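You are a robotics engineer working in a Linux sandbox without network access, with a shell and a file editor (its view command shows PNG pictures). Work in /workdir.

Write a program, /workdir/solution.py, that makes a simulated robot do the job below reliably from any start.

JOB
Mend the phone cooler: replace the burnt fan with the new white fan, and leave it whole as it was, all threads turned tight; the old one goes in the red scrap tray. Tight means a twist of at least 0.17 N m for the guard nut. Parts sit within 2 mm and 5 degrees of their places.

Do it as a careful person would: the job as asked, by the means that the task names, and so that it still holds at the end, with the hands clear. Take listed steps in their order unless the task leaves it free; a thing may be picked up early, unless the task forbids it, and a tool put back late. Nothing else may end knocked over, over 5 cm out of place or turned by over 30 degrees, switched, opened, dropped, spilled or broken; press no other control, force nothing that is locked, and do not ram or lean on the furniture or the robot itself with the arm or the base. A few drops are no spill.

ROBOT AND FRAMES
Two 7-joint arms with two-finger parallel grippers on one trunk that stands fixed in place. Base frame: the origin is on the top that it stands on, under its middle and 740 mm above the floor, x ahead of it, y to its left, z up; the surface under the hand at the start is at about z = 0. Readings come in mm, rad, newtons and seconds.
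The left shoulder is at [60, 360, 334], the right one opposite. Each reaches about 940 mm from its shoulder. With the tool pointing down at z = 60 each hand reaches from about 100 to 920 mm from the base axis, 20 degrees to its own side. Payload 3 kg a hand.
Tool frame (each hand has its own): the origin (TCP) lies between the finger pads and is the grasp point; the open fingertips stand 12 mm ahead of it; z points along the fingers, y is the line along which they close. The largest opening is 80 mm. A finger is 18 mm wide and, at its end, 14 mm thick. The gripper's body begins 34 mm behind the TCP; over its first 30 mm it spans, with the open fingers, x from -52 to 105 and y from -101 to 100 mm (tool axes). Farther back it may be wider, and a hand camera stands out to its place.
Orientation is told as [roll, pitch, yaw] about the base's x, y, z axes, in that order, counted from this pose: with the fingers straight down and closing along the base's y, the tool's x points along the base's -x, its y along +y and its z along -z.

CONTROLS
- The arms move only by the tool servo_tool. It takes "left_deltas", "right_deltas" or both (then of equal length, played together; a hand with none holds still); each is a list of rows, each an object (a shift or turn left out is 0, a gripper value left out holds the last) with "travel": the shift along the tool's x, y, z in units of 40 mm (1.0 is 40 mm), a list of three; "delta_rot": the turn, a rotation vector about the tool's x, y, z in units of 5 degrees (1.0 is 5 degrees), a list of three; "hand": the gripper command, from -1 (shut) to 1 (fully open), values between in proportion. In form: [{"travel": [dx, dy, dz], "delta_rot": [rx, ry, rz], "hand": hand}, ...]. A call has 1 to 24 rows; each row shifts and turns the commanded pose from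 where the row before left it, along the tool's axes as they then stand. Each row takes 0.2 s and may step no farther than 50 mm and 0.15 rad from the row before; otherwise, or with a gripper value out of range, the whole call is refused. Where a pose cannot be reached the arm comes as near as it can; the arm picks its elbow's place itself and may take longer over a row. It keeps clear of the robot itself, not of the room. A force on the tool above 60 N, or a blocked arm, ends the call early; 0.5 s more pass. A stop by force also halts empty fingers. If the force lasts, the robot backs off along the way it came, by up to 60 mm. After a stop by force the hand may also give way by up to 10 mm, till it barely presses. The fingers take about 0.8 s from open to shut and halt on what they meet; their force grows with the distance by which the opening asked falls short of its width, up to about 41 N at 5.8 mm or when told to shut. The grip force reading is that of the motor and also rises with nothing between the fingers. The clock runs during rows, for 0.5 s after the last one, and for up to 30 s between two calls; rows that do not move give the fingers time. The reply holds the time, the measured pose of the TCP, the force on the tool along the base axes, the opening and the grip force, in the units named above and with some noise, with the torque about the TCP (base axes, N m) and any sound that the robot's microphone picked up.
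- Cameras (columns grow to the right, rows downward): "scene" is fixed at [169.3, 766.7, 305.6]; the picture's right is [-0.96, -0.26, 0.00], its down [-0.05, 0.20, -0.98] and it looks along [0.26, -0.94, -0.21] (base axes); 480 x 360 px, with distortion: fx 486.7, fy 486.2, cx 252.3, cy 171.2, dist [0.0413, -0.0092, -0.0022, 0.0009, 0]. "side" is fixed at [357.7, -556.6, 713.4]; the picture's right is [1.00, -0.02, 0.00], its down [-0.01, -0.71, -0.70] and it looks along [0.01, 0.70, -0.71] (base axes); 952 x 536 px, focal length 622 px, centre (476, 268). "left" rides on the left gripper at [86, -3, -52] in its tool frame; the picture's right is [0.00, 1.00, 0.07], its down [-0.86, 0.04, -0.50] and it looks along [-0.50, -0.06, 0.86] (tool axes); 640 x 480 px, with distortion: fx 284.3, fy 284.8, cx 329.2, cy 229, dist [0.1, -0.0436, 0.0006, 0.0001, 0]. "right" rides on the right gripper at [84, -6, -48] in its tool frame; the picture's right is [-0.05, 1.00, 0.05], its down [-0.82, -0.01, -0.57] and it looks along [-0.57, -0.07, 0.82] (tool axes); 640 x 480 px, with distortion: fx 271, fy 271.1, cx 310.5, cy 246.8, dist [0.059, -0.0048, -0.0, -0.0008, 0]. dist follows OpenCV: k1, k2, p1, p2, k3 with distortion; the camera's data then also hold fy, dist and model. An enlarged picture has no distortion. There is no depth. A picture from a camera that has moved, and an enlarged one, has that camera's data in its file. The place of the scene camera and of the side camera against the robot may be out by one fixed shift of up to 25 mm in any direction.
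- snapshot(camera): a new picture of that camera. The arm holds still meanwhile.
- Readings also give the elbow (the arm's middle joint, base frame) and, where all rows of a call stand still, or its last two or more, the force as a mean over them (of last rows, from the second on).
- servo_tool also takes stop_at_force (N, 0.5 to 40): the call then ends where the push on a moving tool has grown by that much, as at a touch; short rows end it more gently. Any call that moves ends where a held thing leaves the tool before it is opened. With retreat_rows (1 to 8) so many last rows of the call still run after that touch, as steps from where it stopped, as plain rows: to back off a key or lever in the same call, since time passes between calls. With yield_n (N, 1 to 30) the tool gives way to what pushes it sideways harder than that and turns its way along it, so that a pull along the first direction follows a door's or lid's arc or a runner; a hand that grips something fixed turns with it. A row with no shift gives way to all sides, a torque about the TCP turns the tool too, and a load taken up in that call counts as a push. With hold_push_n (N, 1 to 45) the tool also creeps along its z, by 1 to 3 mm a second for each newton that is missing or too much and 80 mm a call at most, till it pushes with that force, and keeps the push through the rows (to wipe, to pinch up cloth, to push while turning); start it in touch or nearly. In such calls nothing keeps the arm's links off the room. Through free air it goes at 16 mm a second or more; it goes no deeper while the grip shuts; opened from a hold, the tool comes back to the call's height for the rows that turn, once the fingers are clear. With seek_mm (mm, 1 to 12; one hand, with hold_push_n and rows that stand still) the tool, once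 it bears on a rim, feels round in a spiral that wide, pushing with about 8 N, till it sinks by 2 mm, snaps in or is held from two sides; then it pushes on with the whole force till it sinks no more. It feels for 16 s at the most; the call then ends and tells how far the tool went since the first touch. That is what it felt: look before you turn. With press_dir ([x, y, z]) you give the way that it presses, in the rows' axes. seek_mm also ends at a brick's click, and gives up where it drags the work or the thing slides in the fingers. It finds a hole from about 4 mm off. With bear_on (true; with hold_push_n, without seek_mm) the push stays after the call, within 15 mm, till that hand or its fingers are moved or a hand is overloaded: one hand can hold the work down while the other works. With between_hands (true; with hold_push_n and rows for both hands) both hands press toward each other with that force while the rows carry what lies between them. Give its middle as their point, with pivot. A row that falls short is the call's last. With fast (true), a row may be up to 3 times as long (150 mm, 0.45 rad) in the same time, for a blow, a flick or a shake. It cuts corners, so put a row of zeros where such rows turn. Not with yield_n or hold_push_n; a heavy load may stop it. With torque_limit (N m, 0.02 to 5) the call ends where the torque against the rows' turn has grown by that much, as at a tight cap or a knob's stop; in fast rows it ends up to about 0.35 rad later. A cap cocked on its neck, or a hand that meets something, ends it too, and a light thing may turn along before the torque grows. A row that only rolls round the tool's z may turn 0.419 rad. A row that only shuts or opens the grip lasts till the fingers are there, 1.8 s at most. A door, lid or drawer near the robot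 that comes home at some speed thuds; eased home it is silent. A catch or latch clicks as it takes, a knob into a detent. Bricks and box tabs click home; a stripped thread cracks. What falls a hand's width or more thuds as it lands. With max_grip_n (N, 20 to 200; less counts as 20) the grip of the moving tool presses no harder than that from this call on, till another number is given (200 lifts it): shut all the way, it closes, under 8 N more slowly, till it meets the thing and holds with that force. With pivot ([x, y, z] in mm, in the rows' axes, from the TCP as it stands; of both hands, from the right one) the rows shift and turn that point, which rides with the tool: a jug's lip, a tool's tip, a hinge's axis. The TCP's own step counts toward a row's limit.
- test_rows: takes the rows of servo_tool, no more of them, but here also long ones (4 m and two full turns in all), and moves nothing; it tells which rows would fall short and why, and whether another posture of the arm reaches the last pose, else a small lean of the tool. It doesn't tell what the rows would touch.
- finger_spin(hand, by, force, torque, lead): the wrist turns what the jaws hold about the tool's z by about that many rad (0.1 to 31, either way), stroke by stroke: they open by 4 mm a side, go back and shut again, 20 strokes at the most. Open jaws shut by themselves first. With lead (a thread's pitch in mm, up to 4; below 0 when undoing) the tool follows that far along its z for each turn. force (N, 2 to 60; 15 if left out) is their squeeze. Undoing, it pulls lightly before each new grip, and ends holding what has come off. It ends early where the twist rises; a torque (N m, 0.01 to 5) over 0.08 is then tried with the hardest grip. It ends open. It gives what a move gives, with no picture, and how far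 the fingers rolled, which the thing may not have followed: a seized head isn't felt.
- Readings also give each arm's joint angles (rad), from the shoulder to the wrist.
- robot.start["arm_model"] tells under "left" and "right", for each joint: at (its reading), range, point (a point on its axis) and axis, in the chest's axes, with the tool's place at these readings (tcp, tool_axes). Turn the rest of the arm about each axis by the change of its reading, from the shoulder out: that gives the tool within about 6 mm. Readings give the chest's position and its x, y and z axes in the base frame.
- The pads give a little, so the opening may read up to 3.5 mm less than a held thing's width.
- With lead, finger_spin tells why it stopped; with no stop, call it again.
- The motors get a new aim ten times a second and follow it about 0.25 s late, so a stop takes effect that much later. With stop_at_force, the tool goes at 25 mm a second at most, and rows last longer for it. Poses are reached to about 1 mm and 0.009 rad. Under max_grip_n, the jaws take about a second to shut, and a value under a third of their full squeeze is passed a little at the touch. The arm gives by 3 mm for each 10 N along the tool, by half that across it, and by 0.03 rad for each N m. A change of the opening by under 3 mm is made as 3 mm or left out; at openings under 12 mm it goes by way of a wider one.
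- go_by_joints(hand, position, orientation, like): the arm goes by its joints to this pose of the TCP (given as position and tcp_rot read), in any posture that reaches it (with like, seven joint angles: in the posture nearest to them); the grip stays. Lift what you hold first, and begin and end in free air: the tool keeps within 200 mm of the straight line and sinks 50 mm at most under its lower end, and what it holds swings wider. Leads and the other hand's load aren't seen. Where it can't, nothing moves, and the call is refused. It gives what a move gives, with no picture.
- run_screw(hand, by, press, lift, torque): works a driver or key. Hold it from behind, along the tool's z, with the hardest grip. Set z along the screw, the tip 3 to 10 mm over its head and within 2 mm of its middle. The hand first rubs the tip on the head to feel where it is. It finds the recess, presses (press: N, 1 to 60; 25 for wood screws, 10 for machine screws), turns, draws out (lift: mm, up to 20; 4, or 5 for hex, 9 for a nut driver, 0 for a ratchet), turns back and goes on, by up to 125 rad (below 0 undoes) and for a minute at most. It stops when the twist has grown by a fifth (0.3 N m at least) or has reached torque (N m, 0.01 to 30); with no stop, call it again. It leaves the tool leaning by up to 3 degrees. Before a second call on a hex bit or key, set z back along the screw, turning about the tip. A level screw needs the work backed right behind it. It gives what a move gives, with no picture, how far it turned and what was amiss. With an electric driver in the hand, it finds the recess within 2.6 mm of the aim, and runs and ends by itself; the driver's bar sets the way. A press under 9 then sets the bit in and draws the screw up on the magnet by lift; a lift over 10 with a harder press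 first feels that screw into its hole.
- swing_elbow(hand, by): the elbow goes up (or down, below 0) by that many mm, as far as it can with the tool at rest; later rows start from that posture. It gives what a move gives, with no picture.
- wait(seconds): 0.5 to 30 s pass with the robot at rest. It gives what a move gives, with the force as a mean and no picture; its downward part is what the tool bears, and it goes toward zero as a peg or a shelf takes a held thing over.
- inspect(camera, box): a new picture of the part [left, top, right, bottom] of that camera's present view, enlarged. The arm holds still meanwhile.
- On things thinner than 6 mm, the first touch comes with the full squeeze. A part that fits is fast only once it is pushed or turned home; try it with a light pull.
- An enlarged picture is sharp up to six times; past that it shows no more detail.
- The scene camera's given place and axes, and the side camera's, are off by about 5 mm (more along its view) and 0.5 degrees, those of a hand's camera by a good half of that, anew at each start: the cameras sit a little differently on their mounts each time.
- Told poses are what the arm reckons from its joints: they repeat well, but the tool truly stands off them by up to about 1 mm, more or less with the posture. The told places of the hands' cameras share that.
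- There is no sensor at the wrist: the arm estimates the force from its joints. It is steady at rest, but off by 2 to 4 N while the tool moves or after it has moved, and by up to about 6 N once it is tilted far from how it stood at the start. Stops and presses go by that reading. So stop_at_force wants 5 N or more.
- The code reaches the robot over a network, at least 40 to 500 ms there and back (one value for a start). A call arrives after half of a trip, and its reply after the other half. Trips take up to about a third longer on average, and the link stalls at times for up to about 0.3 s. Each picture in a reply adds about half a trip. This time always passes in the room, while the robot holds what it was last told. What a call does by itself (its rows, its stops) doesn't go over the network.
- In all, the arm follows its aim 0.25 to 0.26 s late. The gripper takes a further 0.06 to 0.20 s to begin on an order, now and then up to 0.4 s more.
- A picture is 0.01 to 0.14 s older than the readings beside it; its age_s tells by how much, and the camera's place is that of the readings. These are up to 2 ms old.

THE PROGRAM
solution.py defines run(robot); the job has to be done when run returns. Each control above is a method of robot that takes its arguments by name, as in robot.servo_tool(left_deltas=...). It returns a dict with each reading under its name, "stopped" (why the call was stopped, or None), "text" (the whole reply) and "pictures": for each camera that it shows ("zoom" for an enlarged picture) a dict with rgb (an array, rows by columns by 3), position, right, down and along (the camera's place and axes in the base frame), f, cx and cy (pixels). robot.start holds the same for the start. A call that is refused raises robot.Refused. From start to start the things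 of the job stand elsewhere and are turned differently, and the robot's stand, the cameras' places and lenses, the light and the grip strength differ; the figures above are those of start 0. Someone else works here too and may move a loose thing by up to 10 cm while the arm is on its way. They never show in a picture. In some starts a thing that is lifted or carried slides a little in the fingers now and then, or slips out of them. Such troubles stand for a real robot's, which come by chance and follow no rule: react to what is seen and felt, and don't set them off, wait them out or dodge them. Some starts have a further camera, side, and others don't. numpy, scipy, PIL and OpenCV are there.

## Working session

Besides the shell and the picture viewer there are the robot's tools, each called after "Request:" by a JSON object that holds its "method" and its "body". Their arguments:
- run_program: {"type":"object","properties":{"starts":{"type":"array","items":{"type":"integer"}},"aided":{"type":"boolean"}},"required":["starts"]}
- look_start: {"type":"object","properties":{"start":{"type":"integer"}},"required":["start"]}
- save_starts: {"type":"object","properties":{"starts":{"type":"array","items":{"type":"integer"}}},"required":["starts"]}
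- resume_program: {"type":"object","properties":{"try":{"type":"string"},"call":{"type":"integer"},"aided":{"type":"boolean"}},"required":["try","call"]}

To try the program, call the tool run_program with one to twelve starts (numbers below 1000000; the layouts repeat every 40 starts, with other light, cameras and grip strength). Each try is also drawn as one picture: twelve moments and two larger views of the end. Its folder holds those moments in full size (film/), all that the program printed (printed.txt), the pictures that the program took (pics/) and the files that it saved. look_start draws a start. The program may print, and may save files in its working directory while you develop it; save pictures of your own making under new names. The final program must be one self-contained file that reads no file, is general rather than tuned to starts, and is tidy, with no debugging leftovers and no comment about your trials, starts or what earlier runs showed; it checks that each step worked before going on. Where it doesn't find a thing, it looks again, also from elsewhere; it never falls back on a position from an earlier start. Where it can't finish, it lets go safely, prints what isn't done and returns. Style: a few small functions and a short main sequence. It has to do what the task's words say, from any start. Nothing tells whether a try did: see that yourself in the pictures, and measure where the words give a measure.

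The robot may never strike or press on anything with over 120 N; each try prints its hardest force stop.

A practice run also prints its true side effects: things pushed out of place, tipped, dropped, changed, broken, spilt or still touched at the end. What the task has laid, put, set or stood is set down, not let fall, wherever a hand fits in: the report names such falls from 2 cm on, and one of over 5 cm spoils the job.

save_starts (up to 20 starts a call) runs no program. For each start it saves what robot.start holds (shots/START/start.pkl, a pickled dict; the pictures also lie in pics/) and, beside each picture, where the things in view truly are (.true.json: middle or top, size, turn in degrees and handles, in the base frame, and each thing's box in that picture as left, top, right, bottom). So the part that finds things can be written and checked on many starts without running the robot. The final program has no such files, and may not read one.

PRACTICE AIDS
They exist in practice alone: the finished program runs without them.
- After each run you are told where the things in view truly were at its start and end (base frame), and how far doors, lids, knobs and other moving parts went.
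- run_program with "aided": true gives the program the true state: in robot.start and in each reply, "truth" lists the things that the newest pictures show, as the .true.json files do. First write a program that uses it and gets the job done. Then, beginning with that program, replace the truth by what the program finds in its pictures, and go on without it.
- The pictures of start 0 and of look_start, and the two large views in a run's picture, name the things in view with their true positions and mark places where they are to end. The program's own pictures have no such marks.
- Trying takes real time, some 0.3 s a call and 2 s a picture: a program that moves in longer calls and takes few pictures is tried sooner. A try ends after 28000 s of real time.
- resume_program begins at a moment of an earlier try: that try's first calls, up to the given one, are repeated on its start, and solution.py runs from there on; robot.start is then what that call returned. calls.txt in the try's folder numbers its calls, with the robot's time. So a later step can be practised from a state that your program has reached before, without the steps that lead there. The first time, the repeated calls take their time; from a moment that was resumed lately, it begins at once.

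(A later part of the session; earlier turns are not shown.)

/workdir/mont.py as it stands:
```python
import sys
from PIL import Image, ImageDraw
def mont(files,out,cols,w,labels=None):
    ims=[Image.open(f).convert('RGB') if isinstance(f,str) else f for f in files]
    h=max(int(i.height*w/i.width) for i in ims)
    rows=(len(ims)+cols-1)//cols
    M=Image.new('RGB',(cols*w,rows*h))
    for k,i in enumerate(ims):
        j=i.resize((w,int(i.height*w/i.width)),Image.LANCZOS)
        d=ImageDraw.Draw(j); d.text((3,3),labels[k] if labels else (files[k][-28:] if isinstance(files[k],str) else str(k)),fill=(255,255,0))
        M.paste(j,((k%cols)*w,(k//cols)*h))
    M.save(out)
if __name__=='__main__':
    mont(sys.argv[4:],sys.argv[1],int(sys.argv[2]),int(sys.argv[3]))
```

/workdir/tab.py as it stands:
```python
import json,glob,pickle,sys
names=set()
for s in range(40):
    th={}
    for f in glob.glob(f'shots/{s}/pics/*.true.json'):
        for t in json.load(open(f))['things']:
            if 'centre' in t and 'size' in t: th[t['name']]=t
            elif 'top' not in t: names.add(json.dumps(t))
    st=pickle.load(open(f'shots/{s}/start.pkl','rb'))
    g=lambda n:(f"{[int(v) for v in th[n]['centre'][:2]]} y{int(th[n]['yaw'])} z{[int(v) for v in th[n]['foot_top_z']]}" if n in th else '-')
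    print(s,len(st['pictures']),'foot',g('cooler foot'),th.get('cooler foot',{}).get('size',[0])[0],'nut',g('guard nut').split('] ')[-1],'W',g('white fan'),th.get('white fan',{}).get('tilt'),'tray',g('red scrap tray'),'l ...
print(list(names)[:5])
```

View /workdir/v/m2.png

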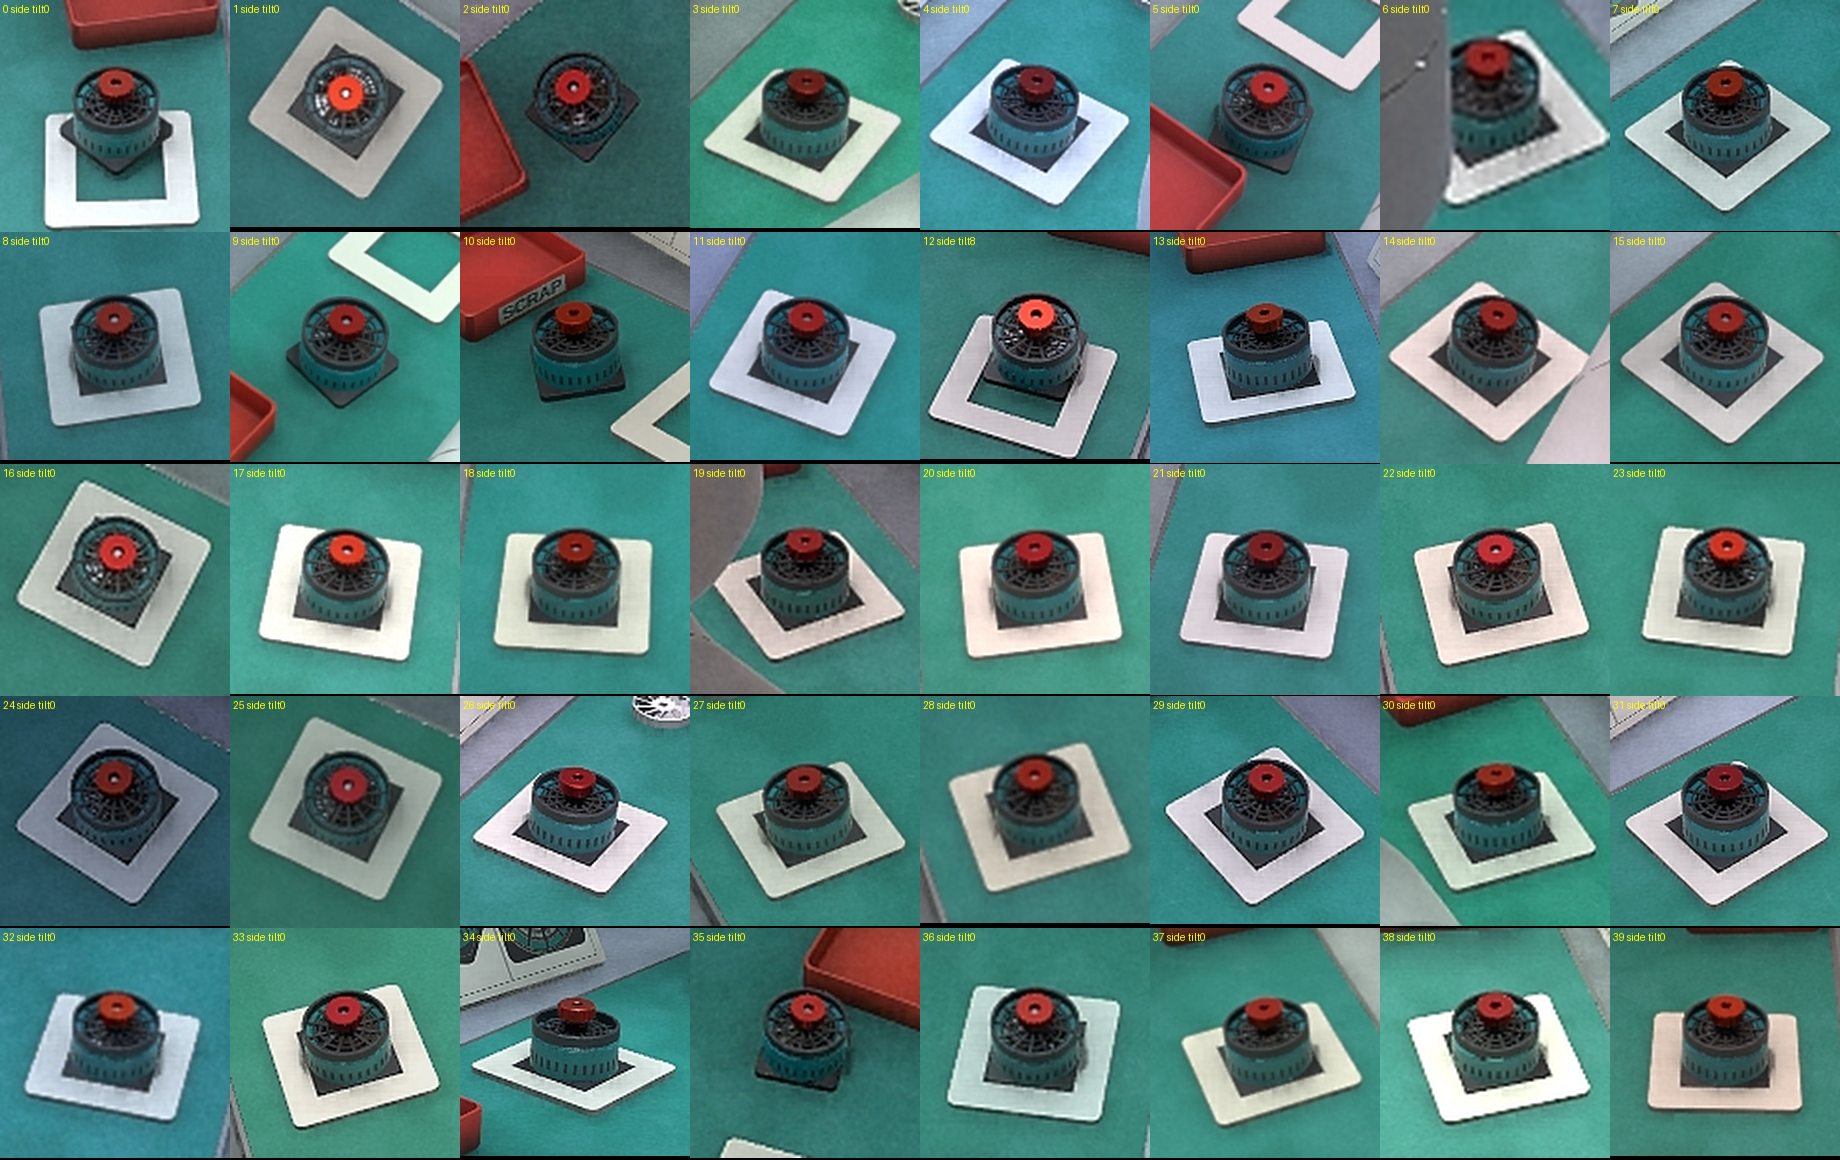

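View /workdir/runs/003_start9/pics/000_side.png

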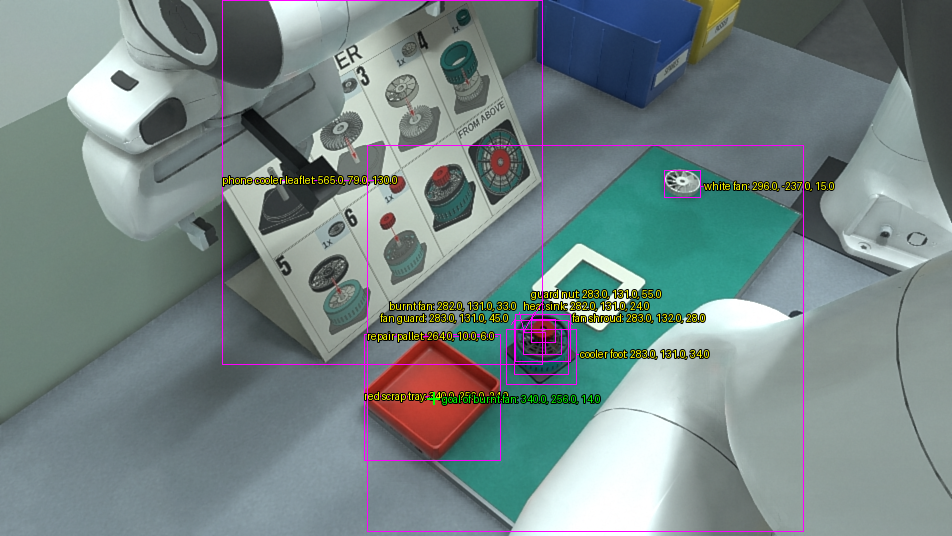

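Request:
{"method": "save_starts", "body": {"starts": [40,41,42,43,44,45,49,50,52,75,80,81,82,85,89,90,92,1000,1002,1012]}}

```text
shots/40: start.pkl, pics/000_scene.true.json, pics/000_right.true.json, pics/000_left.true.json, pics/000_side.true.json
shots/41: start.pkl, pics/000_scene.true.json, pics/000_right.true.json, pics/000_left.true.json, pics/000_side.true.json
shots/42: start.pkl, pics/000_scene.true.json, pics/000_right.true.json, pics/000_left.true.json, pics/000_side.true.json
shots/43: start.pkl, pics/000_scene.true.json, pics/000_right.true.json, pics/000_left.true.json, pics/000_side.true.json
shots/44: start.pkl, pics/000_scene.true.json, pics/000_right.true.json, pics/000_left.true.json, pics/000_side.true.json
shots/45: start.pkl, pics/000_scene.true.json, pics/000_right.true.json, pics/000_left.true.json, pics/000_side.true.json
shots/49: start.pkl, pics/000_scene.true.json, pics/000_right.true.json, pics/000_left.true.json, pics/000_side.true.json
shots/50: start.pkl, pics/000_scene.true.json, pics/000_right.true.json, pics/000_left.true.json, pics/000_side.true.json
shots/52: start.pkl, pics/000_scene.true.json, pics/000_right.true.json, pics/000_left.true.json, pics/000_side.true.json
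shots/75: start.pkl, pics/000_scene.true.json, pics/000_right.true.json, pics/000_left.true.json, pics/000_side.true.json
shots/80: start.pkl, pics/000_scene.true.json, pics/000_right.true.json, pics/000_left.true.json, pics/000_side.true.json
shots/81: start.pkl, pics/000_scene.true.json, pics/000_right.true.json, pics/000_left.true.json, pics/000_side.true.json
shots/82: start.pkl, pics/000_scene.true.json, pics/000_right.true.json, pics/000_left.true.json, pics/000_side.true.json
shots/85: start.pkl, pics/000_scene.true.json, pics/000_right.true.json, pics/000_left.true.json, pics/000_side.true.json
shots/89: start.pkl, pics/000_scene.true.json, pics/000_right.true.json, pics/000_left.true.json, pics/000_side.true.json
shots/90: start.pkl, pics/000_scene.true.json, pics/000_right.true.json, pics/000_left.true.json, pics/000_side.true.json
shots/92: start.pkl, pics/000_scene.true.json, pics/000_right.true.json, pics/000_left.true.json, pics/000_side.true.json
shots/1000: start.pkl, pics/000_scene.true.json, pics/000_right.true.json, pics/000_left.true.json, pics/000_side.true.json
shots/1002: start.pkl, pics/000_scene.true.json, pics/000_right.true.json, pics/000_left.true.json, pics/000_side.true.json
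shots/1012: start.pkl, pics/000_scene.true.json, pics/000_right.true.json, pics/000_left.true.json, pics/000_side.true.json
```

```bash
cd /workdir; sed -i 's/for s in range(40):/for s in map(int,sys.argv[1:]):/; s/^print(list(names).*//' tab.py; python3 tab.py 0 40 80 1000 1 41 81 2 42 82 1002 3 43 4 44 5 45 85 9 49 89 10 50 90 12 52 92 1012 35 75
```

```text
0 4 foot [355, 72] y-135 z[17, 62] 58.0 nut y134 z[55, 67] W [411, -216] y-179 z[12, 21] 0 tray [370, 218] y-170 z[12, 40] leaf [611, 122] y-91 []
40 4 foot [355, 72] y-135 z[17, 62] 58.0 nut y134 z[55, 67] W [411, -216] y-179 z[12, 21] 0 tray [369, 219] y-170 z[12, 40] leaf [611, 122] y-91 []
80 4 foot - 0 nut y134 z[55, 67] W [411, -216] y-179 z[12, 21] 0 tray [369, 219] y-170 z[12, 40] leaf [611, 122] y-91 []
1000 4 foot [355, 72] y-135 z[17, 62] 58.0 nut y134 z[55, 67] W [411, -216] y-179 z[12, 21] 0 tray [369, 219] y-170 z[12, 40] leaf [611, 122] y-91 []
1 4 foot [257, 40] y-95 z[11, 58] 61.0 nut y-95 z[50, 62] W [238, -175] y85 z[11, 21] 0 tray [272, 250] y-79 z[11, 39] leaf [513, 107] y-95 []
41 4 foot [257, 40] y-95 z[11, 58] 61.0 nut y-95 z[50, 62] W [238, -175] y85 z[11, 21] 0 tray [272, 250] y-79 z[11, 39] leaf [513, 107] y-95 []
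81 4 foot - 0 nut y-96 z[50, 62] W [238, -176] y85 z[11, 21] 0 tray [272, 250] y-79 z[11, 39] leaf [513, 106] y-95 []
2 4 foot [369, 161] y-85 z[7, 55] 61.0 nut y-25 z[47, 60] W [290, -269] y126 z[7, 17] 0 tray [419, 258] y70 z[7, 33] leaf [605, 37] y-91 []
42 4 foot [369, 161] y-85 z[7, 55] 61.0 nut y-25 z[47, 60] W [290, -269] y126 z[7, 17] 0 tray [419, 258] y70 z[7, 33] leaf [605, 37] y-91 []
82 4 foot [369, 161] y-85 z[7, 55] 61.0 nut y-25 z[47, 60] W [290, -269] y126 z[7, 17] 0 tray [419, 258] y70 z[7, 33] leaf [605, 37] y-91 []
1002 4 foot [369, 161] y-85 z[7, 55] 61.0 nut y-25 z[47, 60] W [290, -269] y126 z[7, 17] 0 tray [419, 258] y70 z[7, 33] leaf [605, 37] y-91 []
3 4 foot [328, 1] y-90 z[8, 54] 60.0 nut y-90 z[46, 58] W [323, -188] y-72 z[8, 17] 0 tray [321, 216] y-14 z[8, 35] leaf [580, 92] y-86 []
43 4 foot [328, 1] y-90 z[8, 54] 60.0 nut y-90 z[46, 58] W [323, -188] y-72 z[8, 17] 0 tray - leaf [580, 92] y-86 []
4 4 foot - 0 nut y-174 z[38, 49] W [356, -173] y151 z[3, 11] 0 tray [331, 196] y96 z[3, 29] leaf [541, 80] y-79 []
44 4 foot [338, -3] y-84 z[3, 45] 54.0 nut y-174 z[38, 49] W [356, -173] y151 z[3, 11] 0 tray [331, 196] y96 z[3, 29] leaf [541, 80] y-79 []
5 4 foot - 0 nut y-88 z[41, 53] W [291, -233] y-159 z[2, 12] 0 tray [298, 255] y89 z[2, 30] leaf [510, 29] y-96 []
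45 4 foot - 0 nut y-88 z[41, 53] W [291, -233] y-159 z[2, 12] 0 tray [298, 255] y89 z[2, 30] leaf [510, 29] y-96 []
85 4 foot - 0 nut y-88 z[41, 53] W [291, -233] y-159 z[2, 12] 0 tray [298, 255] y89 z[2, 30] leaf [510, 29] y-96 []
9 4 foot [283, 131] y-102 z[10, 57] 61.0 nut y-102 z[49, 61] W [296, -237] y-10 z[10, 19] 0 tray [340, 256] y89 z[10, 38] leaf [565, 79] y-92 []
49 4 foot [283, 131] y-102 z[10, 57] 61.0 nut y-102 z[49, 61] W [296, -237] y-10 z[10, 19] 0 tray [340, 256] y89 z[10, 38] leaf [565, 79] y-92 []
89 4 foot - 0 nut y-102 z[49, 61] W [296, -237] y-10 z[10, 19] 0 tray [340, 256] y89 z[10, 38] leaf [565, 79] y-92 []
10 4 foot [314, 279] y-33 z[9, 56] 62.0 nut y-122 z[49, 61] W [412, -104] y149 z[9, 18] 0 tray [338, 410] y-2 z[9, 37] leaf [565, 237] y-92 []
50 4 foot [314, 279] y-33 z[9, 56] 62.0 nut y-122 z[49, 61] W [412, -104] y149 z[9, 18] 0 tray [338, 410] y-2 z[9, 37] leaf [565, 237] y-92 []
90 4 foot [314, 279] y-34 z[9, 56] 62.0 nut y-123 z[49, 61] W [412, -104] y149 z[9, 18] 0 tray [338, 410] y-2 z[9, 37] leaf [565, 237] y-92 []
12 4 foot - 0 nut y-60 z[50, 66] W [373, -158] y-21 z[11, 20] 0 tray [360, 239] y94 z[11, 39] leaf [590, 86] y-87 []
52 4 foot [341, 52] y-88 z[11, 63] 57.0 nut y-60 z[50, 66] W [373, -158] y-21 z[11, 20] 0 tray [359, 239] y94 z[11, 39] leaf [590, 86] y-87 []
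92 4 foot [341, 52] y-88 z[11, 63] 57.0 nut y-60 z[50, 66] W [373, -158] y-21 z[11, 20] 0 tray [359, 239] y94 z[11, 39] leaf [590, 86] y-87 []
1012 4 foot [341, 52] y-88 z[11, 63] 57.0 nut y-60 z[50, 66] W [373, -158] y-21 z[11, 20] 0 tray [359, 239] y94 z[11, 39] leaf [590, 86] y-87 []
35 4 foot [350, 175] y-90 z[6, 52] 60.0 nut y-90 z[44, 56] W [340, -253] y-107 z[6, 15] 0 tray [402, 278] y78 z[6, 33] leaf [638, 77] y-95 []
75 4 foot [350, 175] y-90 z[6, 52] 60.0 nut y-90 z[44, 56] W [340, -253] y-107 z[6, 15] 0 tray [402, 278] y78 z[6, 33] leaf [638, 77] y-95 []
```

```bash
cd /workdir; mkdir -p dev; cat > dev/base0.py <<'E'
import numpy as np, cv2, pickle, time
from scipy.spatial.transform import Rotation as Rot
DOWN=np.diag([-1.,1.,-1.])
def att(yaw=0,pitch=0,roll=0):
    return Rot.from_euler('xyz',[roll,pitch,yaw]).as_matrix()@DOWN
class Arm:
    def __init__(s,robot,side):
        s.robot=robot; s.side=side; s.r=robot.start; s.shots=[]
    def g(s,k): return s.r[f'{s.side}_{k}']
    @property
    def p(s): return np.array(s.g('position'))
    @property
    def R(s): return Rot.from_euler('xyz',s.g('tcp_rot')).as_matrix()@DOWN
    def log(s,tag=''):
        print(tag,'t',s.r['t'],'p',s.g('position'),'rot',s.g('tcp_rot'),'F',s.g('ft_force'),'T',s.g('ft_torque'),'open',s.g('opening'),s.g('gripper_force'),'stop',s.r['stopped'])
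    def rows(s,rows,**k):
        s.r=s.robot.servo_tool(**{s.side+'_deltas':rows},**k); return s.r
    def move(s,p,R=None,step=40,hand=None,**k):
        p0,R0=s.p,s.R
        R=R0 if R is None else R
        rv=Rot.from_matrix(R0.T@R).as_rotvec(); d=np.array(p)-p0
        n=max(1,int(np.ceil(np.linalg.norm(d)/step)),int(np.ceil(np.linalg.norm(rv)/0.14)))
        rows=[]
        for i in range(n):
            Ri=R0@Rot.from_rotvec(rv*i/n).as_matrix()
            row={'travel':(Ri.T@d/n/40).tolist(),'delta_rot':(np.degrees(rv/n)/5).tolist()}
            if hand is not None: row['hand']=hand/40-1
            rows.append(row)
        for i in range(0,n,24):
            s.rows(rows[i:i+24],**k)
            if s.r['stopped']: break
        return s.r
    def grip(s,mm,**k):
        return s.rows([{'hand':mm/40-1}],**k)
    def snap(s,tag=''):
        r=s.robot.snapshot(camera=s.side); s.r=r
        s.shots.append((tag,r)); return r['pictures'][s.side]
    def zoom(s,box,tag=''):
        r=s.robot.inspect(camera=s.side,box=[int(v) for v in box]); s.r=r
        s.shots.append((tag,r)); return r['pictures']['zoom']
def project(pic,P):
    P=np.atleast_2d(P)-pic['position']
    z=P@pic['along']; x=P@pic['right']/z; y=P@pic['down']/z
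    k1,k2,p1,p2,k3=pic.get('dist',np.zeros(5))
    r2=x*x+y*y; g=1+k1*r2+k2*r2*r2+k3*r2**3
    xd=x*g+2*p1*x*y+p2*(r2+2*x*x); yd=y*g+p1*(r2+2*y*y)+2*p2*x*y
    return np.stack([pic['f']*xd+pic['cx'],pic.get('fy',pic['f'])*yd+pic['cy']],-1)
def truth(r):
    t=r['truth']
    if isinstance(t,dict): t=t.get('things',t)
    return {x['name']:x for x in t if 'centre' in x}
E
cat dev/base0.py > solution.py; cat >> solution.py <<'E'
def run(robot):
    print(str(robot.start['truth'])[:600])
    T=truth(robot.start)
    a=Arm(robot,'left')
    c=np.array(T['fan guard']['centre']); w=np.array(T['white fan']['centre']); L=np.array(T['phone cooler leaflet']['centre'])
    r=a.move([380,a.p[1],330],att()); a.log('up'); print(r['text'], list(r), list(r.get('pictures',{})))
    a.move([c[0]+60,L[1],300],att(0,-0.3)); a.log('leaf')
    pic=a.snap()
    u=project(pic,L)[0]
    a.zoom([0,0,330,260]); a.zoom([310,0,640,260]); print(a.r['text'],{k:(v if k!='rgb' else v.shape) for k,v in a.r['pictures']['zoom'].items()})
    a.move([c[0],c[1],300],att()); a.log('over'); a.snap()
    a.move([c[0],c[1],c[2]+45],att()); a.log('near'); pic=a.snap()
    u=project(pic,c)[0]; a.zoom([u[0]-120,u[1]-120,u[0]+120,u[1]+100])
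    a.move([c[0]-70,c[1],c[2]-5],att()); a.log('near'); pic=a.snap()
    u=project(pic,c)[0]; a.zoom([u[0]-110,u[1]-120,u[0]+110,min(480,u[1]+80)])
    a.move([c[0]-70,c[1],c[2]+60],att())
    a.move([w[0],w[1],c[2]+60],att())
    a.move([w[0]+20,w[1],w[2]+40],att()); a.log('fan'); pic=a.snap()
    u=project(pic,w)[0]; a.zoom([u[0]-100,u[1]-80,u[0]+100,u[1]+80])
    pickle.dump(a.shots,open('shots.pkl','wb'))
E
```

```text
(no output)
```

Request:
{"method": "run_program", "body": {"starts": [3], "aided": true}}

```text
start 3: the program crashed; ended at 3 s after 5 calls; force stops 0; side effects: none; picture: runs/006_start3/film.png
truly, at the start (base frame, mm): white fan middle [323.0, -188.0, 12.0], turned -72.0 degrees; fan shroud middle [328.0, 1.0, 26.0], turned -90.0 degrees; fan guard middle [328.0, 1.0, 42.0], turned -90.0 degrees; guard nut middle [328.0, 1.0, 52.0], turned -90.0 degrees; burnt fan middle [328.0, 1.0, 30.0], turned -90.0 degrees; red scrap tray top [321.0, 216.0, 12.0], turned -14.0 degrees; phone cooler leaflet middle [580.0, 92.0, 128.0], turned -86.0 degrees; red scrap tray middle [321.0, 216.0, 22.0], turned -14.0 degrees; cooler foot middle [328.0, 1.0, 31.0], turned -90.0 degrees; parts bin middle [588.0, -427.0, 63.0], turned -77.0 degrees; repair pallet middle [297.0, 1.0, 4.0], turned -90.0 degrees
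truly, at the end (base frame, mm): heat sink middle [328.0, 1.0, 22.0], turned -90.0 degrees; white fan middle [323.0, -188.0, 12.0], turned -72.0 degrees; fan shroud middle [328.0, 1.0, 26.0], turned -90.0 degrees; fan guard middle [328.0, 1.0, 42.0], turned -90.0 degrees; guard nut middle [328.0, 1.0, 52.0], turned -90.0 degrees; burnt fan middle [328.0, 1.0, 30.0], turned -90.0 degrees; red scrap tray top [321.0, 216.0, 12.0], turned -14.0 degrees; phone cooler leaflet middle [580.0, 92.0, 128.0], turned -86.0 degrees; cooler foot middle [328.0, 1.0, 31.0], turned -90.0 degrees; red scrap tray middle [321.0, 216.0, 22.0], turned -14.0 degrees; repair pallet middle [297.0, 1.0, 4.0], turned -90.0 degrees; parts bin middle [588.0, -427.0, 63.0], turned -77.0 degrees
', 'centre': [328.0, 1.0, 30.0], 'size': [4
up t 1.4 p [379.9, 171.5, 329.2] rot [-0.002, -0.003, 0.0] F [0.7, 0.8, -1.4] T [-0.11, 0.11, 0.07] open 80.0 0.1 stop None
t: 1.4
left_position: [379.9, 171.5, 329.2]
left_tcp_rot: [-0.002, -0.003, 0.0]
left_ft_force: [0.7, 0.8, -1.4]
left_ft_torque: [-0.11, 0.11, 0.07]
left_opening: 80.0
left_gripper_force: 0.1
left_joint angles: [0.387, -0.553, 0.136, 2.616, 0.08, 1.072, 0.464]
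left_elbow: [-32.9, 386.2, 646.1]
right_position: [570.4, -293.0, 351.0]
right_tcp_rot: [0.0, 0.002, -0.002]
right_ft_force: [0.9, 0.9, 0.3]
right_ft_torque: [-0.13, 0.06, -0.3]
right_opening: 80.0
right_gripper_force: 0.0
right_joint angles: [0.084, -0.112, 0.045, 2.149, 0.005, 1.105, 0.127]
right_elbow: [106.0, -351.9, 657.1]
left joints allow a turn about the tool's z of: [5.061, -2.269]
chest position: [0.0, -0.1, 334.0]
chest axes: [[1.0, 0.0001, 0.0], [-0.0001, 1.0, 0.0], [0.0, 0.0, 1.0]] ['stopped', 'text', 't', 'left_position', 'left_tcp_rot', 'left_ft_force', 'left_ft_torque', 'left_opening', 'left_gripper_force', 'left_joint angles', 'left_elbow', 'right_position', 'right_tcp_rot', 'right_ft_force', 'right_ft_torque', 'right_opening', 'right_gripper_force', 'right_joint angles', 'right_elbow', "left joints allow a turn about the tool's z of", 'chest position', 'chest axes', 'truth', 'pictures'] []
leaf t 2.5 p [387.7, 91.6, 300.5] rot [0.005, -0.298, 0.0] F [0.0, 0.4, 0.0] T [-0.31, -0.08, -0.06] open 80.0 0.1 stop None
1.97 times; it has an f, cx and cy of its own {'position': array([293.8,  90.2, 322.6]), 'right': array([-0.0455,  0.9975, -0.0544]), 'down': array([0.6096, 0.0709, 0.7896]), 'along': array([ 0.7914,  0.0028, -0.6113]), 'f': 427.8, 'cx': 46.4, 'cy': 432.4, 'age_s': 0.03, 'rgb': (480, 640, 3)}
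Traceback (most recent call last):
  File "solution.py", line 62, in run
    a.move([c[0],c[1],300],att()); a.log('over'); a.snap()
    ~~~~~~^^^^^^^^^^^^^^^^^^^^^^^
  File "solution.py", line 19, in move
    p0,R0=s.p,s.R
          ^^^
  File "solution.py", line 11, in p
    def p(s): return np.array(s.g('position'))
                              ~~~^^^^^^^^^^^^
  File "solution.py", line 9, in g
    def g(s,k): return s.r[f'{s.side}_{k}']
                       ~~~^^^^^^^^^^^^^^^^^
KeyError: 'left_position'
```

```bash
cd /workdir; sed -i 's/box=\[int(v) for v in box\]); s.r=r/box=[int(v) for v in box])/' dev/base0.py solution.py; sed -i "s/; print(a.r\['text'\],{k.*//" solution.py; cat runs/006_start3/calls.txt; ls runs/006_start3/*
```

```text
1 1.4 s servo_tool
2 2.5 s servo_tool
3 2.6 s snapshot
4 2.7 s inspect
5 2.8 s inspect
runs/006_start3/calls.txt
runs/006_start3/film.png
runs/006_start3/printed.txt
runs/006_start3/solution.py

runs/006_start3/film:
00_0s.png
01_0s.png
02_0s.png
03_0s.png
04_0s.png
05_0s.png
06_3s.png
07_3s.png
08_3s.png
09_3s.png
10_3s.png
11_3s.png

runs/006_start3/pics:
000_left.json
000_left.png
000_right.json
000_right.png
000_scene.json
000_scene.png
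000_side.json
000_side.png
003_left.json
003_left.png
004_zoom.json
004_zoom.png
005_zoom.json
005_zoom.png
```

Request:
{"method": "run_program", "body": {"starts": [3], "aided": true}}

```text
start 3: the program crashed; ended at 3 s after 5 calls; force stops 0; side effects: none; picture: runs/007_start3/film.png
truly, at the start (base frame, mm): white fan middle [323.0, -188.0, 12.0], turned -72.0 degrees; fan shroud middle [328.0, 1.0, 26.0], turned -90.0 degrees; fan guard middle [328.0, 1.0, 42.0], turned -90.0 degrees; guard nut middle [328.0, 1.0, 52.0], turned -90.0 degrees; burnt fan middle [328.0, 1.0, 30.0], turned -90.0 degrees; red scrap tray top [321.0, 216.0, 12.0], turned -14.0 degrees; phone cooler leaflet middle [580.0, 92.0, 128.0], turned -86.0 degrees; red scrap tray middle [321.0, 216.0, 22.0], turned -14.0 degrees; cooler foot middle [328.0, 1.0, 31.0], turned -90.0 degrees; parts bin middle [588.0, -427.0, 63.0], turned -77.0 degrees; repair pallet middle [297.0, 1.0, 4.0], turned -90.0 degrees
truly, at the end (base frame, mm): heat sink middle [328.0, 1.0, 22.0], turned -90.0 degrees; white fan middle [323.0, -188.0, 12.0], turned -72.0 degrees; fan shroud middle [328.0, 1.0, 26.0], turned -90.0 degrees; fan guard middle [328.0, 1.0, 42.0], turned -90.0 degrees; guard nut middle [328.0, 1.0, 52.0], turned -90.0 degrees; burnt fan middle [328.0, 1.0, 30.0], turned -90.0 degrees; red scrap tray top [321.0, 216.0, 12.0], turned -14.0 degrees; phone cooler leaflet middle [580.0, 92.0, 128.0], turned -86.0 degrees; cooler foot middle [328.0, 1.0, 31.0], turned -90.0 degrees; red scrap tray middle [321.0, 216.0, 22.0], turned -14.0 degrees; repair pallet middle [297.0, 1.0, 4.0], turned -90.0 degrees; parts bin middle [588.0, -427.0, 63.0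], turned -77.0 degrees
14.0, 38.0]}, {'name': 'fan guard', 'centre': [328.0, 1.0, 42.0], 'size': [60.0, 60.0, 8.0], 'yaw': -90.0, 'tilt': 0, 'foot_top_z': [37.0, 46.0]}, {'name': 'guard nut', 'centre': [328.0, 1.0, 52.0], 'size': [25.0, 25.0, 12.0], 'yaw': -90.0, 'tilt': 0, 'foot_top_z': [46.0, 58.0]}, {'name': 'burnt fan', 'centre': [328.0, 1.0, 30.0], 'size': [4
up t 1.4 p [379.2, 171.2, 330.1] rot [-0.002, -0.003, 0.0] F [0.6, 0.8, -1.4] T [-0.1, 0.09, 0.06] open 80.0 0.1 stop None
t: 1.4
left_position: [379.2, 171.2, 330.1]
left_tcp_rot: [-0.002, -0.003, 0.0]
left_ft_force: [0.6, 0.8, -1.4]
left_ft_torque: [-0.1, 0.09, 0.06]
left_opening: 80.0
left_gripper_force: 0.1
left_joint angles: [0.389, -0.557, 0.136, 2.616, 0.08, 1.075, 0.466]
left_elbow: [-33.9, 387.2, 646.1]
right_position: [570.4, -292.9, 351.1]
right_tcp_rot: [0.0, 0.002, -0.002]
right_ft_force: [1.1, 0.8, 0.2]
right_ft_torque: [-0.1, 0.07, -0.35]
right_opening: 80.0
right_gripper_force: 0.0
right_joint angles: [0.084, -0.112, 0.045, 2.149, 0.005, 1.105, 0.127]
right_elbow: [106.0, -351.9, 657.1]
left joints allow a turn about the tool's z of: [5.061, -2.269]
chest position: [0.0, -0.1, 334.0]
chest axes: [[1.0, 0.0, 0.0], [0.0, 1.0, 0.0], [0.0, 0.0, 1.0]] ['stopped', 'text', 't', 'left_position', 'left_tcp_rot', 'left_ft_force', 'left_ft_torque', 'left_opening', 'left_gripper_force', 'left_joint angles', 'left_elbow', 'right_position', 'right_tcp_rot', 'right_ft_force', 'right_ft_torque', 'right_opening', 'right_gripper_force', 'right_joint angles', 'right_elbow', "left joints allow a turn about the tool's z of", 'chest position', 'chest axes', 'truth', 'pictures'] []
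leaf t 2.5 p [388.6, 91.9, 299.6] rot [0.007, -0.297, -0.004] F [0.3, 0.4, 0.0] T [-0.31, -0.04, -0.04] open 80.0 0.1 stop None
Traceback (most recent call last):
  File "solution.py", line 62, in run
    a.move([c[0],c[1],300],att()); a.log('over'); a.snap()
    ~~~~~~^^^^^^^^^^^^^^^^^^^^^^^
  File "solution.py", line 19, in move
    p0,R0=s.p,s.R
          ^^^
  File "solution.py", line 11, in p
    def p(s): return np.array(s.g('position'))
                              ~~~^^^^^^^^^^^^
  File "solution.py", line 9, in g
    def g(s,k): return s.r[f'{s.side}_{k}']
                       ~~~^^^^^^^^^^^^^^^^^
KeyError: 'left_position'
```

```bash
cd /workdir; sed -i 's/snapshot(camera=s.side); s.r=r/snapshot(camera=s.side)/' dev/base0.py solution.py; sed -i "s/; print(r\['text'\], list(r).*//; /print(str(robot.start/d" solution.py; grep -n "snapshot" solution.py
```

```text
36:        r=s.robot.snapshot(camera=s.side)
```

Request:
{"method": "run_program", "body": {"starts": [3], "aided": true}}

```text
start 3: the program ran to its end; ended at 11 s after 18 calls; force stops 0; side effects: none; picture: runs/008_start3/film.png
truly, at the start (base frame, mm): white fan middle [323.0, -188.0, 12.0], turned -72.0 degrees; fan shroud middle [328.0, 1.0, 26.0], turned -90.0 degrees; fan guard middle [328.0, 1.0, 42.0], turned -90.0 degrees; guard nut middle [328.0, 1.0, 52.0], turned -90.0 degrees; burnt fan middle [328.0, 1.0, 30.0], turned -90.0 degrees; red scrap tray top [321.0, 216.0, 12.0], turned -14.0 degrees; phone cooler leaflet middle [580.0, 92.0, 128.0], turned -86.0 degrees; red scrap tray middle [321.0, 216.0, 22.0], turned -14.0 degrees; cooler foot middle [328.0, 1.0, 31.0], turned -90.0 degrees; parts bin middle [588.0, -427.0, 63.0], turned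 -77.0 degrees; repair pallet middle [297.0, 1.0, 4.0], turned -90.0 degrees
truly, at the end (base frame, mm): white fan middle [323.0, -188.0, 12.0], turned -72.0 degrees; fan shroud middle [328.0, 1.0, 26.0], turned -90.0 degrees; fan guard middle [328.0, 1.0, 42.0], turned -90.0 degrees; guard nut middle [328.0, 1.0, 52.0], turned -90.0 degrees; burnt fan middle [328.0, 1.0, 30.0], turned -90.0 degrees; red scrap tray top [321.0, 216.0, 12.0], turned -14.0 degrees; cooler foot middle [328.0, 1.0, 31.0], turned -90.0 degrees; repair pallet middle [297.0, 1.0, 4.0], turned -90.0 degrees; parts bin middle [588.0, -427.0, 63.0], turned -77.0 degrees; phone cooler leaflet middle [580.0, 92.0, 128.0], turned -86.0 degrees; red scrap tray middle [321.0, 216.0, 22.0], turned -14.0 degrees
up t 1.4 p [379.2, 171.2, 330.1] rot [-0.002, -0.003, 0.0] F [0.6, 0.8, -1.4] T [-0.1, 0.09, 0.06] open 80.0 0.1 stop None
leaf t 2.5 p [388.6, 91.9, 299.6] rot [0.007, -0.297, -0.004] F [0.3, 0.4, 0.0] T [-0.31, -0.04, -0.04] open 80.0 0.1 stop None
over t 4.2 p [328.1, 0.9, 300.2] rot [-0.004, 0.003, 0.0] F [0.3, 0.2, -1.3] T [-0.12, 0.02, -0.05] open 80.0 0.0 stop None
near t 6.1 p [328.6, 0.9, 87.4] rot [-0.003, 0.0, 0.001] F [1.0, -0.9, -1.4] T [0.05, 0.12, 0.05] open 80.0 0.1 stop None
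near t 7.4 p [258.1, 1.3, 37.1] rot [0.003, -0.007, 0.004] F [1.5, -0.1, -0.9] T [-0.03, 0.09, 0.05] open 80.0 0.1 stop None
fan t 11.2 p [343.5, -188.7, 52.7] rot [-0.005, -0.003, -0.002] F [1.3, -1.1, -0.5] T [-0.01, 0.05, 0.08] open 80.0 0.0 stop None
```

```bash
cd /workdir; ls runs/008_start3/pics/*.png; python3 mont.py v/m.png 3 640 $(ls runs/008_start3/pics/*.png | grep -v 000_ | tail -9)
```

```text
runs/008_start3/pics/000_left.png
runs/008_start3/pics/000_right.png
runs/008_start3/pics/000_scene.png
runs/008_start3/pics/000_side.png
runs/008_start3/pics/003_left.png
runs/008_start3/pics/004_zoom.png
runs/008_start3/pics/005_zoom.png
runs/008_start3/pics/007_left.png
runs/008_start3/pics/010_left.png
runs/008_start3/pics/011_zoom.png
runs/008_start3/pics/013_left.png
runs/008_start3/pics/014_zoom.png
runs/008_start3/pics/019_left.png
runs/008_start3/pics/020_zoom.png
```

View /workdir/v/m.png

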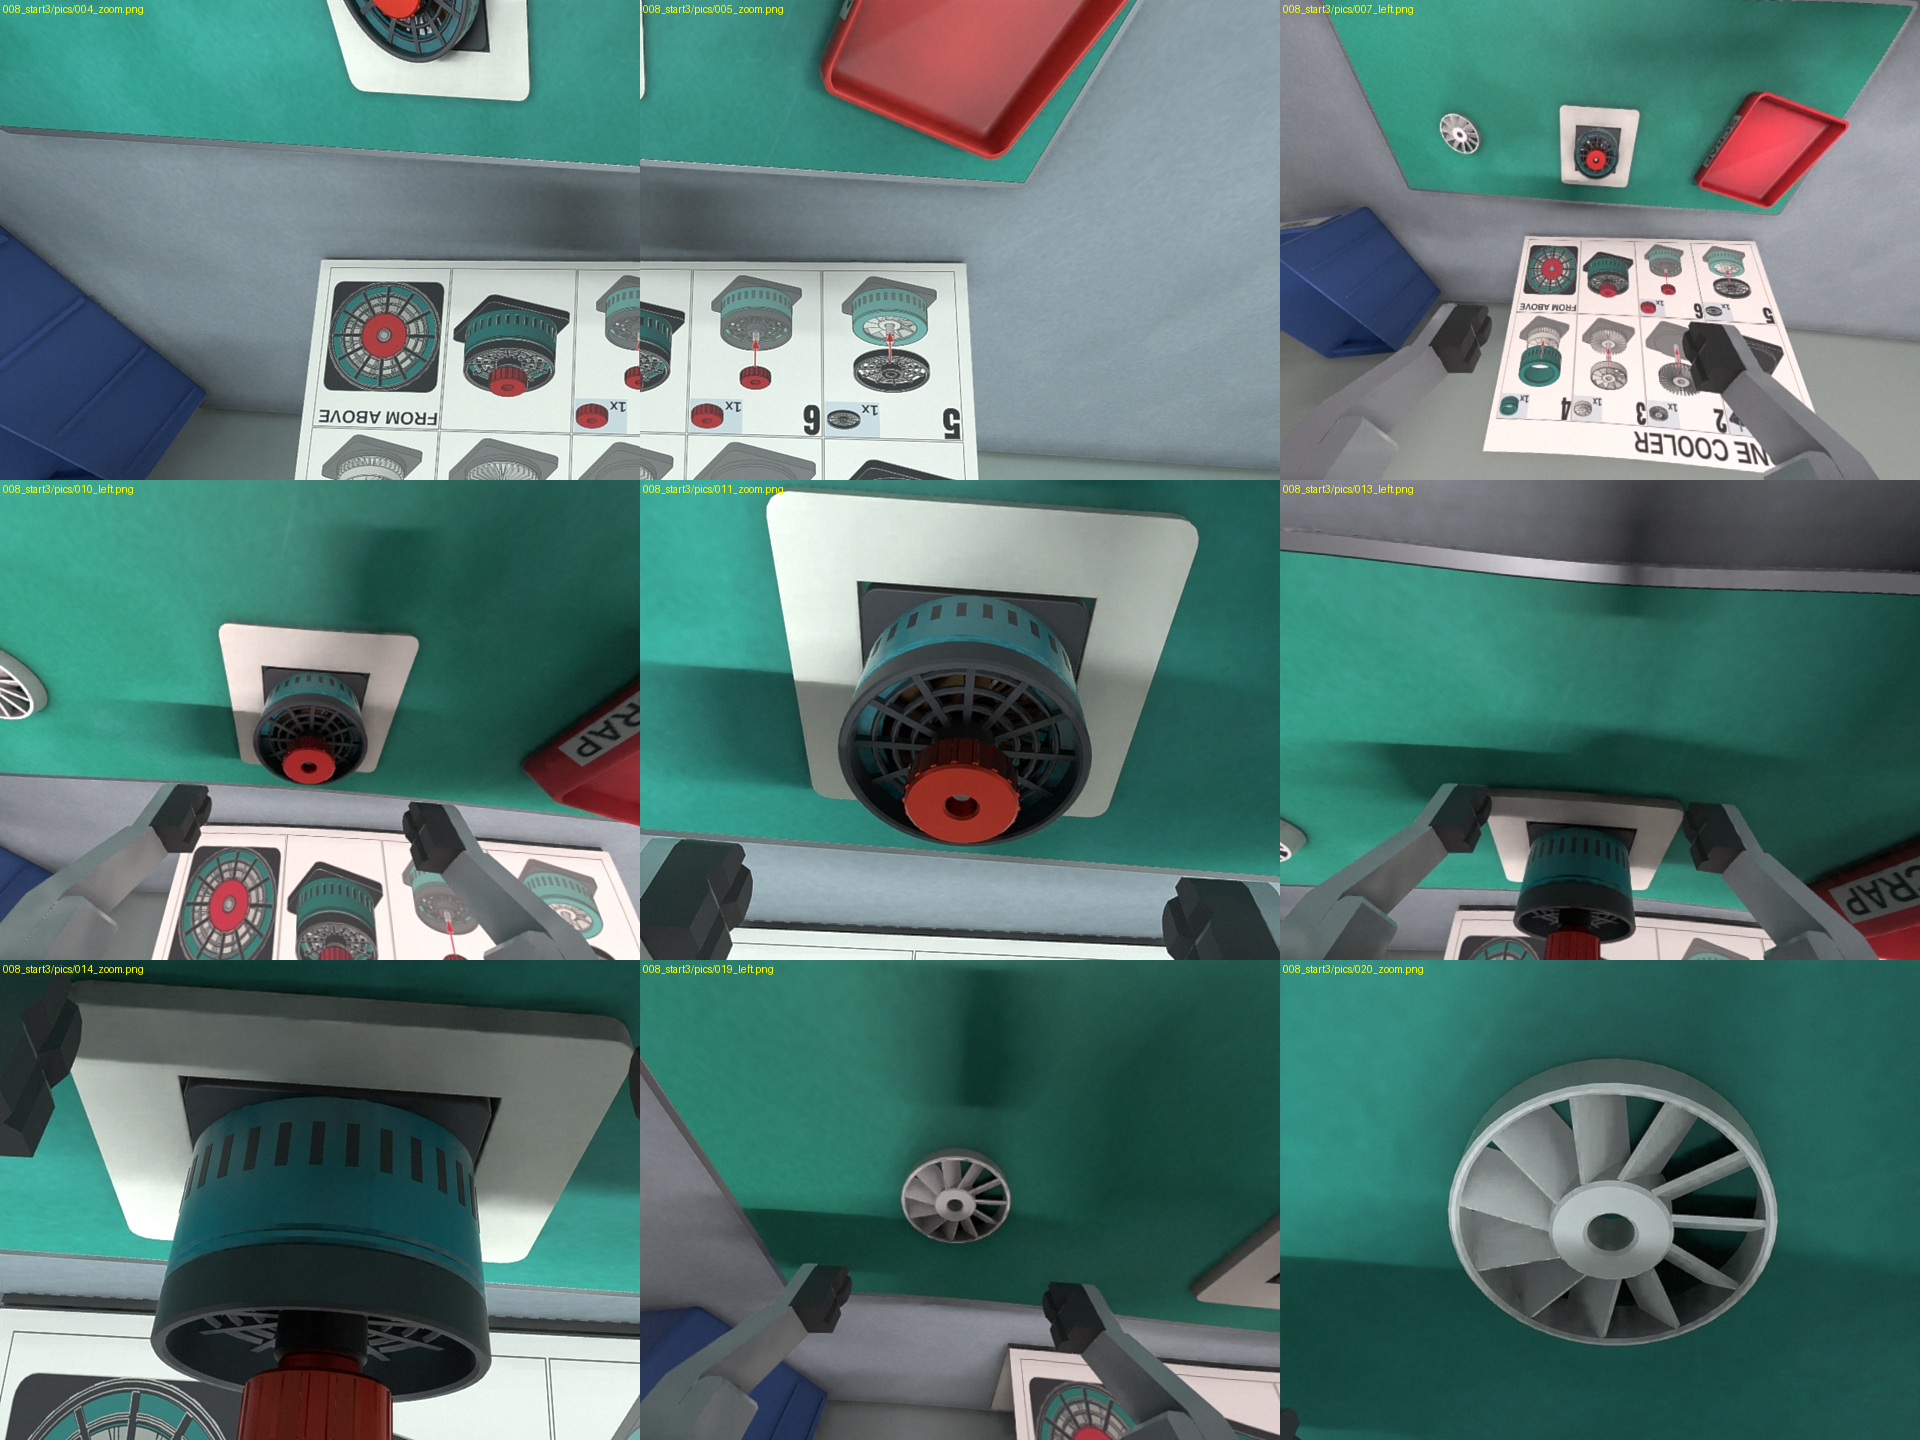

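```bash
cd /workdir; cat dev/base0.py > solution.py; cat >> solution.py <<'E'
def show(a,names):
    T=truth(a.shots[-1][1])
    for n in names:
        if n in T: print('   ',n,T[n]['centre'],T[n]['yaw'],T[n]['tilt'],T[n]['foot_top_z'])
def look(a,c,r=45,tag=''):
    pic=a.snap(tag)
    pts=np.array(c)+np.array([[x,y,z] for x in (-r,r) for y in (-r,r) for z in (-10,10)])*np.array([.8,.8,1])
    u=project(pic,pts); lo=np.maximum(u.min(0),0); hi=np.minimum(u.max(0),[640,480])
    show(a,['guard nut','fan guard','fan shroud','burnt fan','cooler foot'])
    a.zoom([*lo,*hi],tag)
def run(robot):
    T=truth(robot.start)
    a=Arm(robot,'left')
    c=np.array(T['guard nut']['centre']); z0=T['white fan']['foot_top_z'][0]
    a.move([380,a.p[1],330],att())
    a.move([c[0],c[1],120],att(),hand=45)
    a.move([c[0],c[1],T['guard nut']['foot_top_z'][0]+14],att(),step=10); a.log('at nut')
    a.move([c[0],c[1],T['guard nut']['foot_top_z'][0]+14],att(),step=10); a.log('at nut')
    a.grip(0); a.log('grip')
    look(a,c,25)
    for i in range(5):
        a.r=robot.finger_spin(hand='left',by=-6.28,force=40,lead=-2.5); a.log('spin'); print([l for l in a.r['text'].split('\n') if not l.startswith(('left_','right_','chest'))])
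        look(a,a.p,25)
        if a.r['stopped'] or a.g('opening')<26: break
    pickle.dump(a.shots,open('shots.pkl','wb'))
E
```

```text
(no output)
```

Request:
{"method": "run_program", "body": {"starts": [3], "aided": true}}

```text
start 3: the program ran to its end; ended at 76 s after 13 calls; force stops 0; side effects: cooler knob is still touched; picture: runs/009_start3/film.png
truly, at the start (base frame, mm): white fan middle [323.0, -188.0, 12.0], turned -72.0 degrees; fan shroud middle [328.0, 1.0, 26.0], turned -90.0 degrees; fan guard middle [328.0, 1.0, 42.0], turned -90.0 degrees; guard nut middle [328.0, 1.0, 52.0], turned -90.0 degrees; burnt fan middle [328.0, 1.0, 30.0], turned -90.0 degrees; red scrap tray top [321.0, 216.0, 12.0], turned -14.0 degrees; phone cooler leaflet middle [580.0, 92.0, 128.0], turned -86.0 degrees; red scrap tray middle [321.0, 216.0, 22.0], turned -14.0 degrees; cooler foot middle [328.0, 1.0, 31.0], turned -90.0 degrees; parts bin middle [588.0, -427.0, 63.0], turned -77.0 degrees; repair pallet middle [297.0, 1.0, 4.0], turned -90.0 degrees
truly, at the end (base frame, mm): heat sink middle [328.0, 1.0, 27.0], turned -89.0 degrees; white fan middle [323.0, -188.0, 12.0], turned -72.0 degrees; fan shroud middle [328.0, 1.0, 32.0], turned -90.0 degrees; fan guard middle [327.0, 1.0, 48.0], turned -90.0 degrees; guard nut middle [328.0, 1.0, 60.0], turned -90.0 degrees; burnt fan middle [328.0, 1.0, 36.0], turned -89.0 degrees; red scrap tray top [321.0, 216.0, 12.0], turned -14.0 degrees; cooler foot middle [328.0, 1.0, 37.0], turned -88.0 degrees; repair pallet middle [297.0, 1.0, 4.0], turned -90.0 degrees; red scrap tray middle [321.0, 216.0, 22.0], turned -14.0 degrees; phone cooler leaflet middle [580.0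, 92.0, 128.0], turned -86.0 degrees; parts bin middle [588.0, -427.0, 63.0], turned -77.0 degrees
at nut t 5.1 p [328.2, 0.9, 60.2] rot [0.003, 0.006, 0.0] F [0.5, 1.0, 0.0] T [-0.22, -0.02, 0.06] open 45.1 0.1 stop None
at nut t 5.9 p [328.3, 1.2, 60.3] rot [-0.002, -0.004, 0.0] F [0.5, 0.7, -0.1] T [-0.26, 0.0, -0.02] open 45.1 0.1 stop None
grip t 7.0 p [328.3, 1.3, 60.3] rot [-0.002, -0.004, 0.0] F [0.6, 1.0, 0.1] T [-0.26, -0.01, -0.01] open 23.7 36.1 stop None
    guard nut [328.0, 1.0, 52.0] -90.0 0 [46.0, 58.0]
    fan guard [328.0, 1.0, 42.0] -90.0 0 [37.0, 46.0]
    fan shroud [328.0, 1.0, 26.0] -90.0 0 [14.0, 38.0]
    burnt fan [328.0, 2.0, 30.0] -90.0 0 [25.0, 34.0]
    cooler foot [328.0, 1.0, 31.0] -90.0 0 [8.0, 54.0]
spin t 42.9 p [328.2, 0.4, 63.2] rot [-0.003, -0.004, -0.007] F [0.7, 0.7, -0.4] T [-0.2, 0.01, 0.04] open 37.8 0.1 stop None
['t: 42.9', 'fingers rolled: -6.283', 'strokes: 4']
    guard nut [328.0, 1.0, 53.0] -90.0 0 [47.0, 59.0]
    fan guard [328.0, 1.0, 42.0] -89.0 0 [38.0, 46.0]
    fan shroud [328.0, 1.0, 26.0] -89.0 0 [14.0, 38.0]
    burnt fan [328.0, 1.0, 30.0] -89.0 0 [25.0, 34.0]
    cooler foot [328.0, 1.0, 31.0] -88.0 0 [8.0, 54.0]
spin t 75.5 p [327.4, 0.8, 69.9] rot [-0.004, 0.0, -0.003] F [1.7, -0.5, -3.0] T [-0.08, 0.13, 0.03] open 23.7 37.0 stop it has come off its thread and is still held
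['t: 75.5', 'fingers rolled: -6.283', 'strokes: 4', 'stopped: it has come off its thread and is still held']
    guard nut [328.0, 1.0, 60.0] -90.0 0 [54.0, 66.0]
    fan guard [327.0, 1.0, 48.0] -90.0 0 [43.0, 52.0]
    fan shroud [328.0, 1.0, 32.0] -90.0 0 [20.0, 43.0]
    burnt fan [328.0, 1.0, 36.0] -89.0 0 [31.0, 40.0]
    cooler foot [328.0, 1.0, 37.0] -88.0 0 [13.0, 60.0]
```

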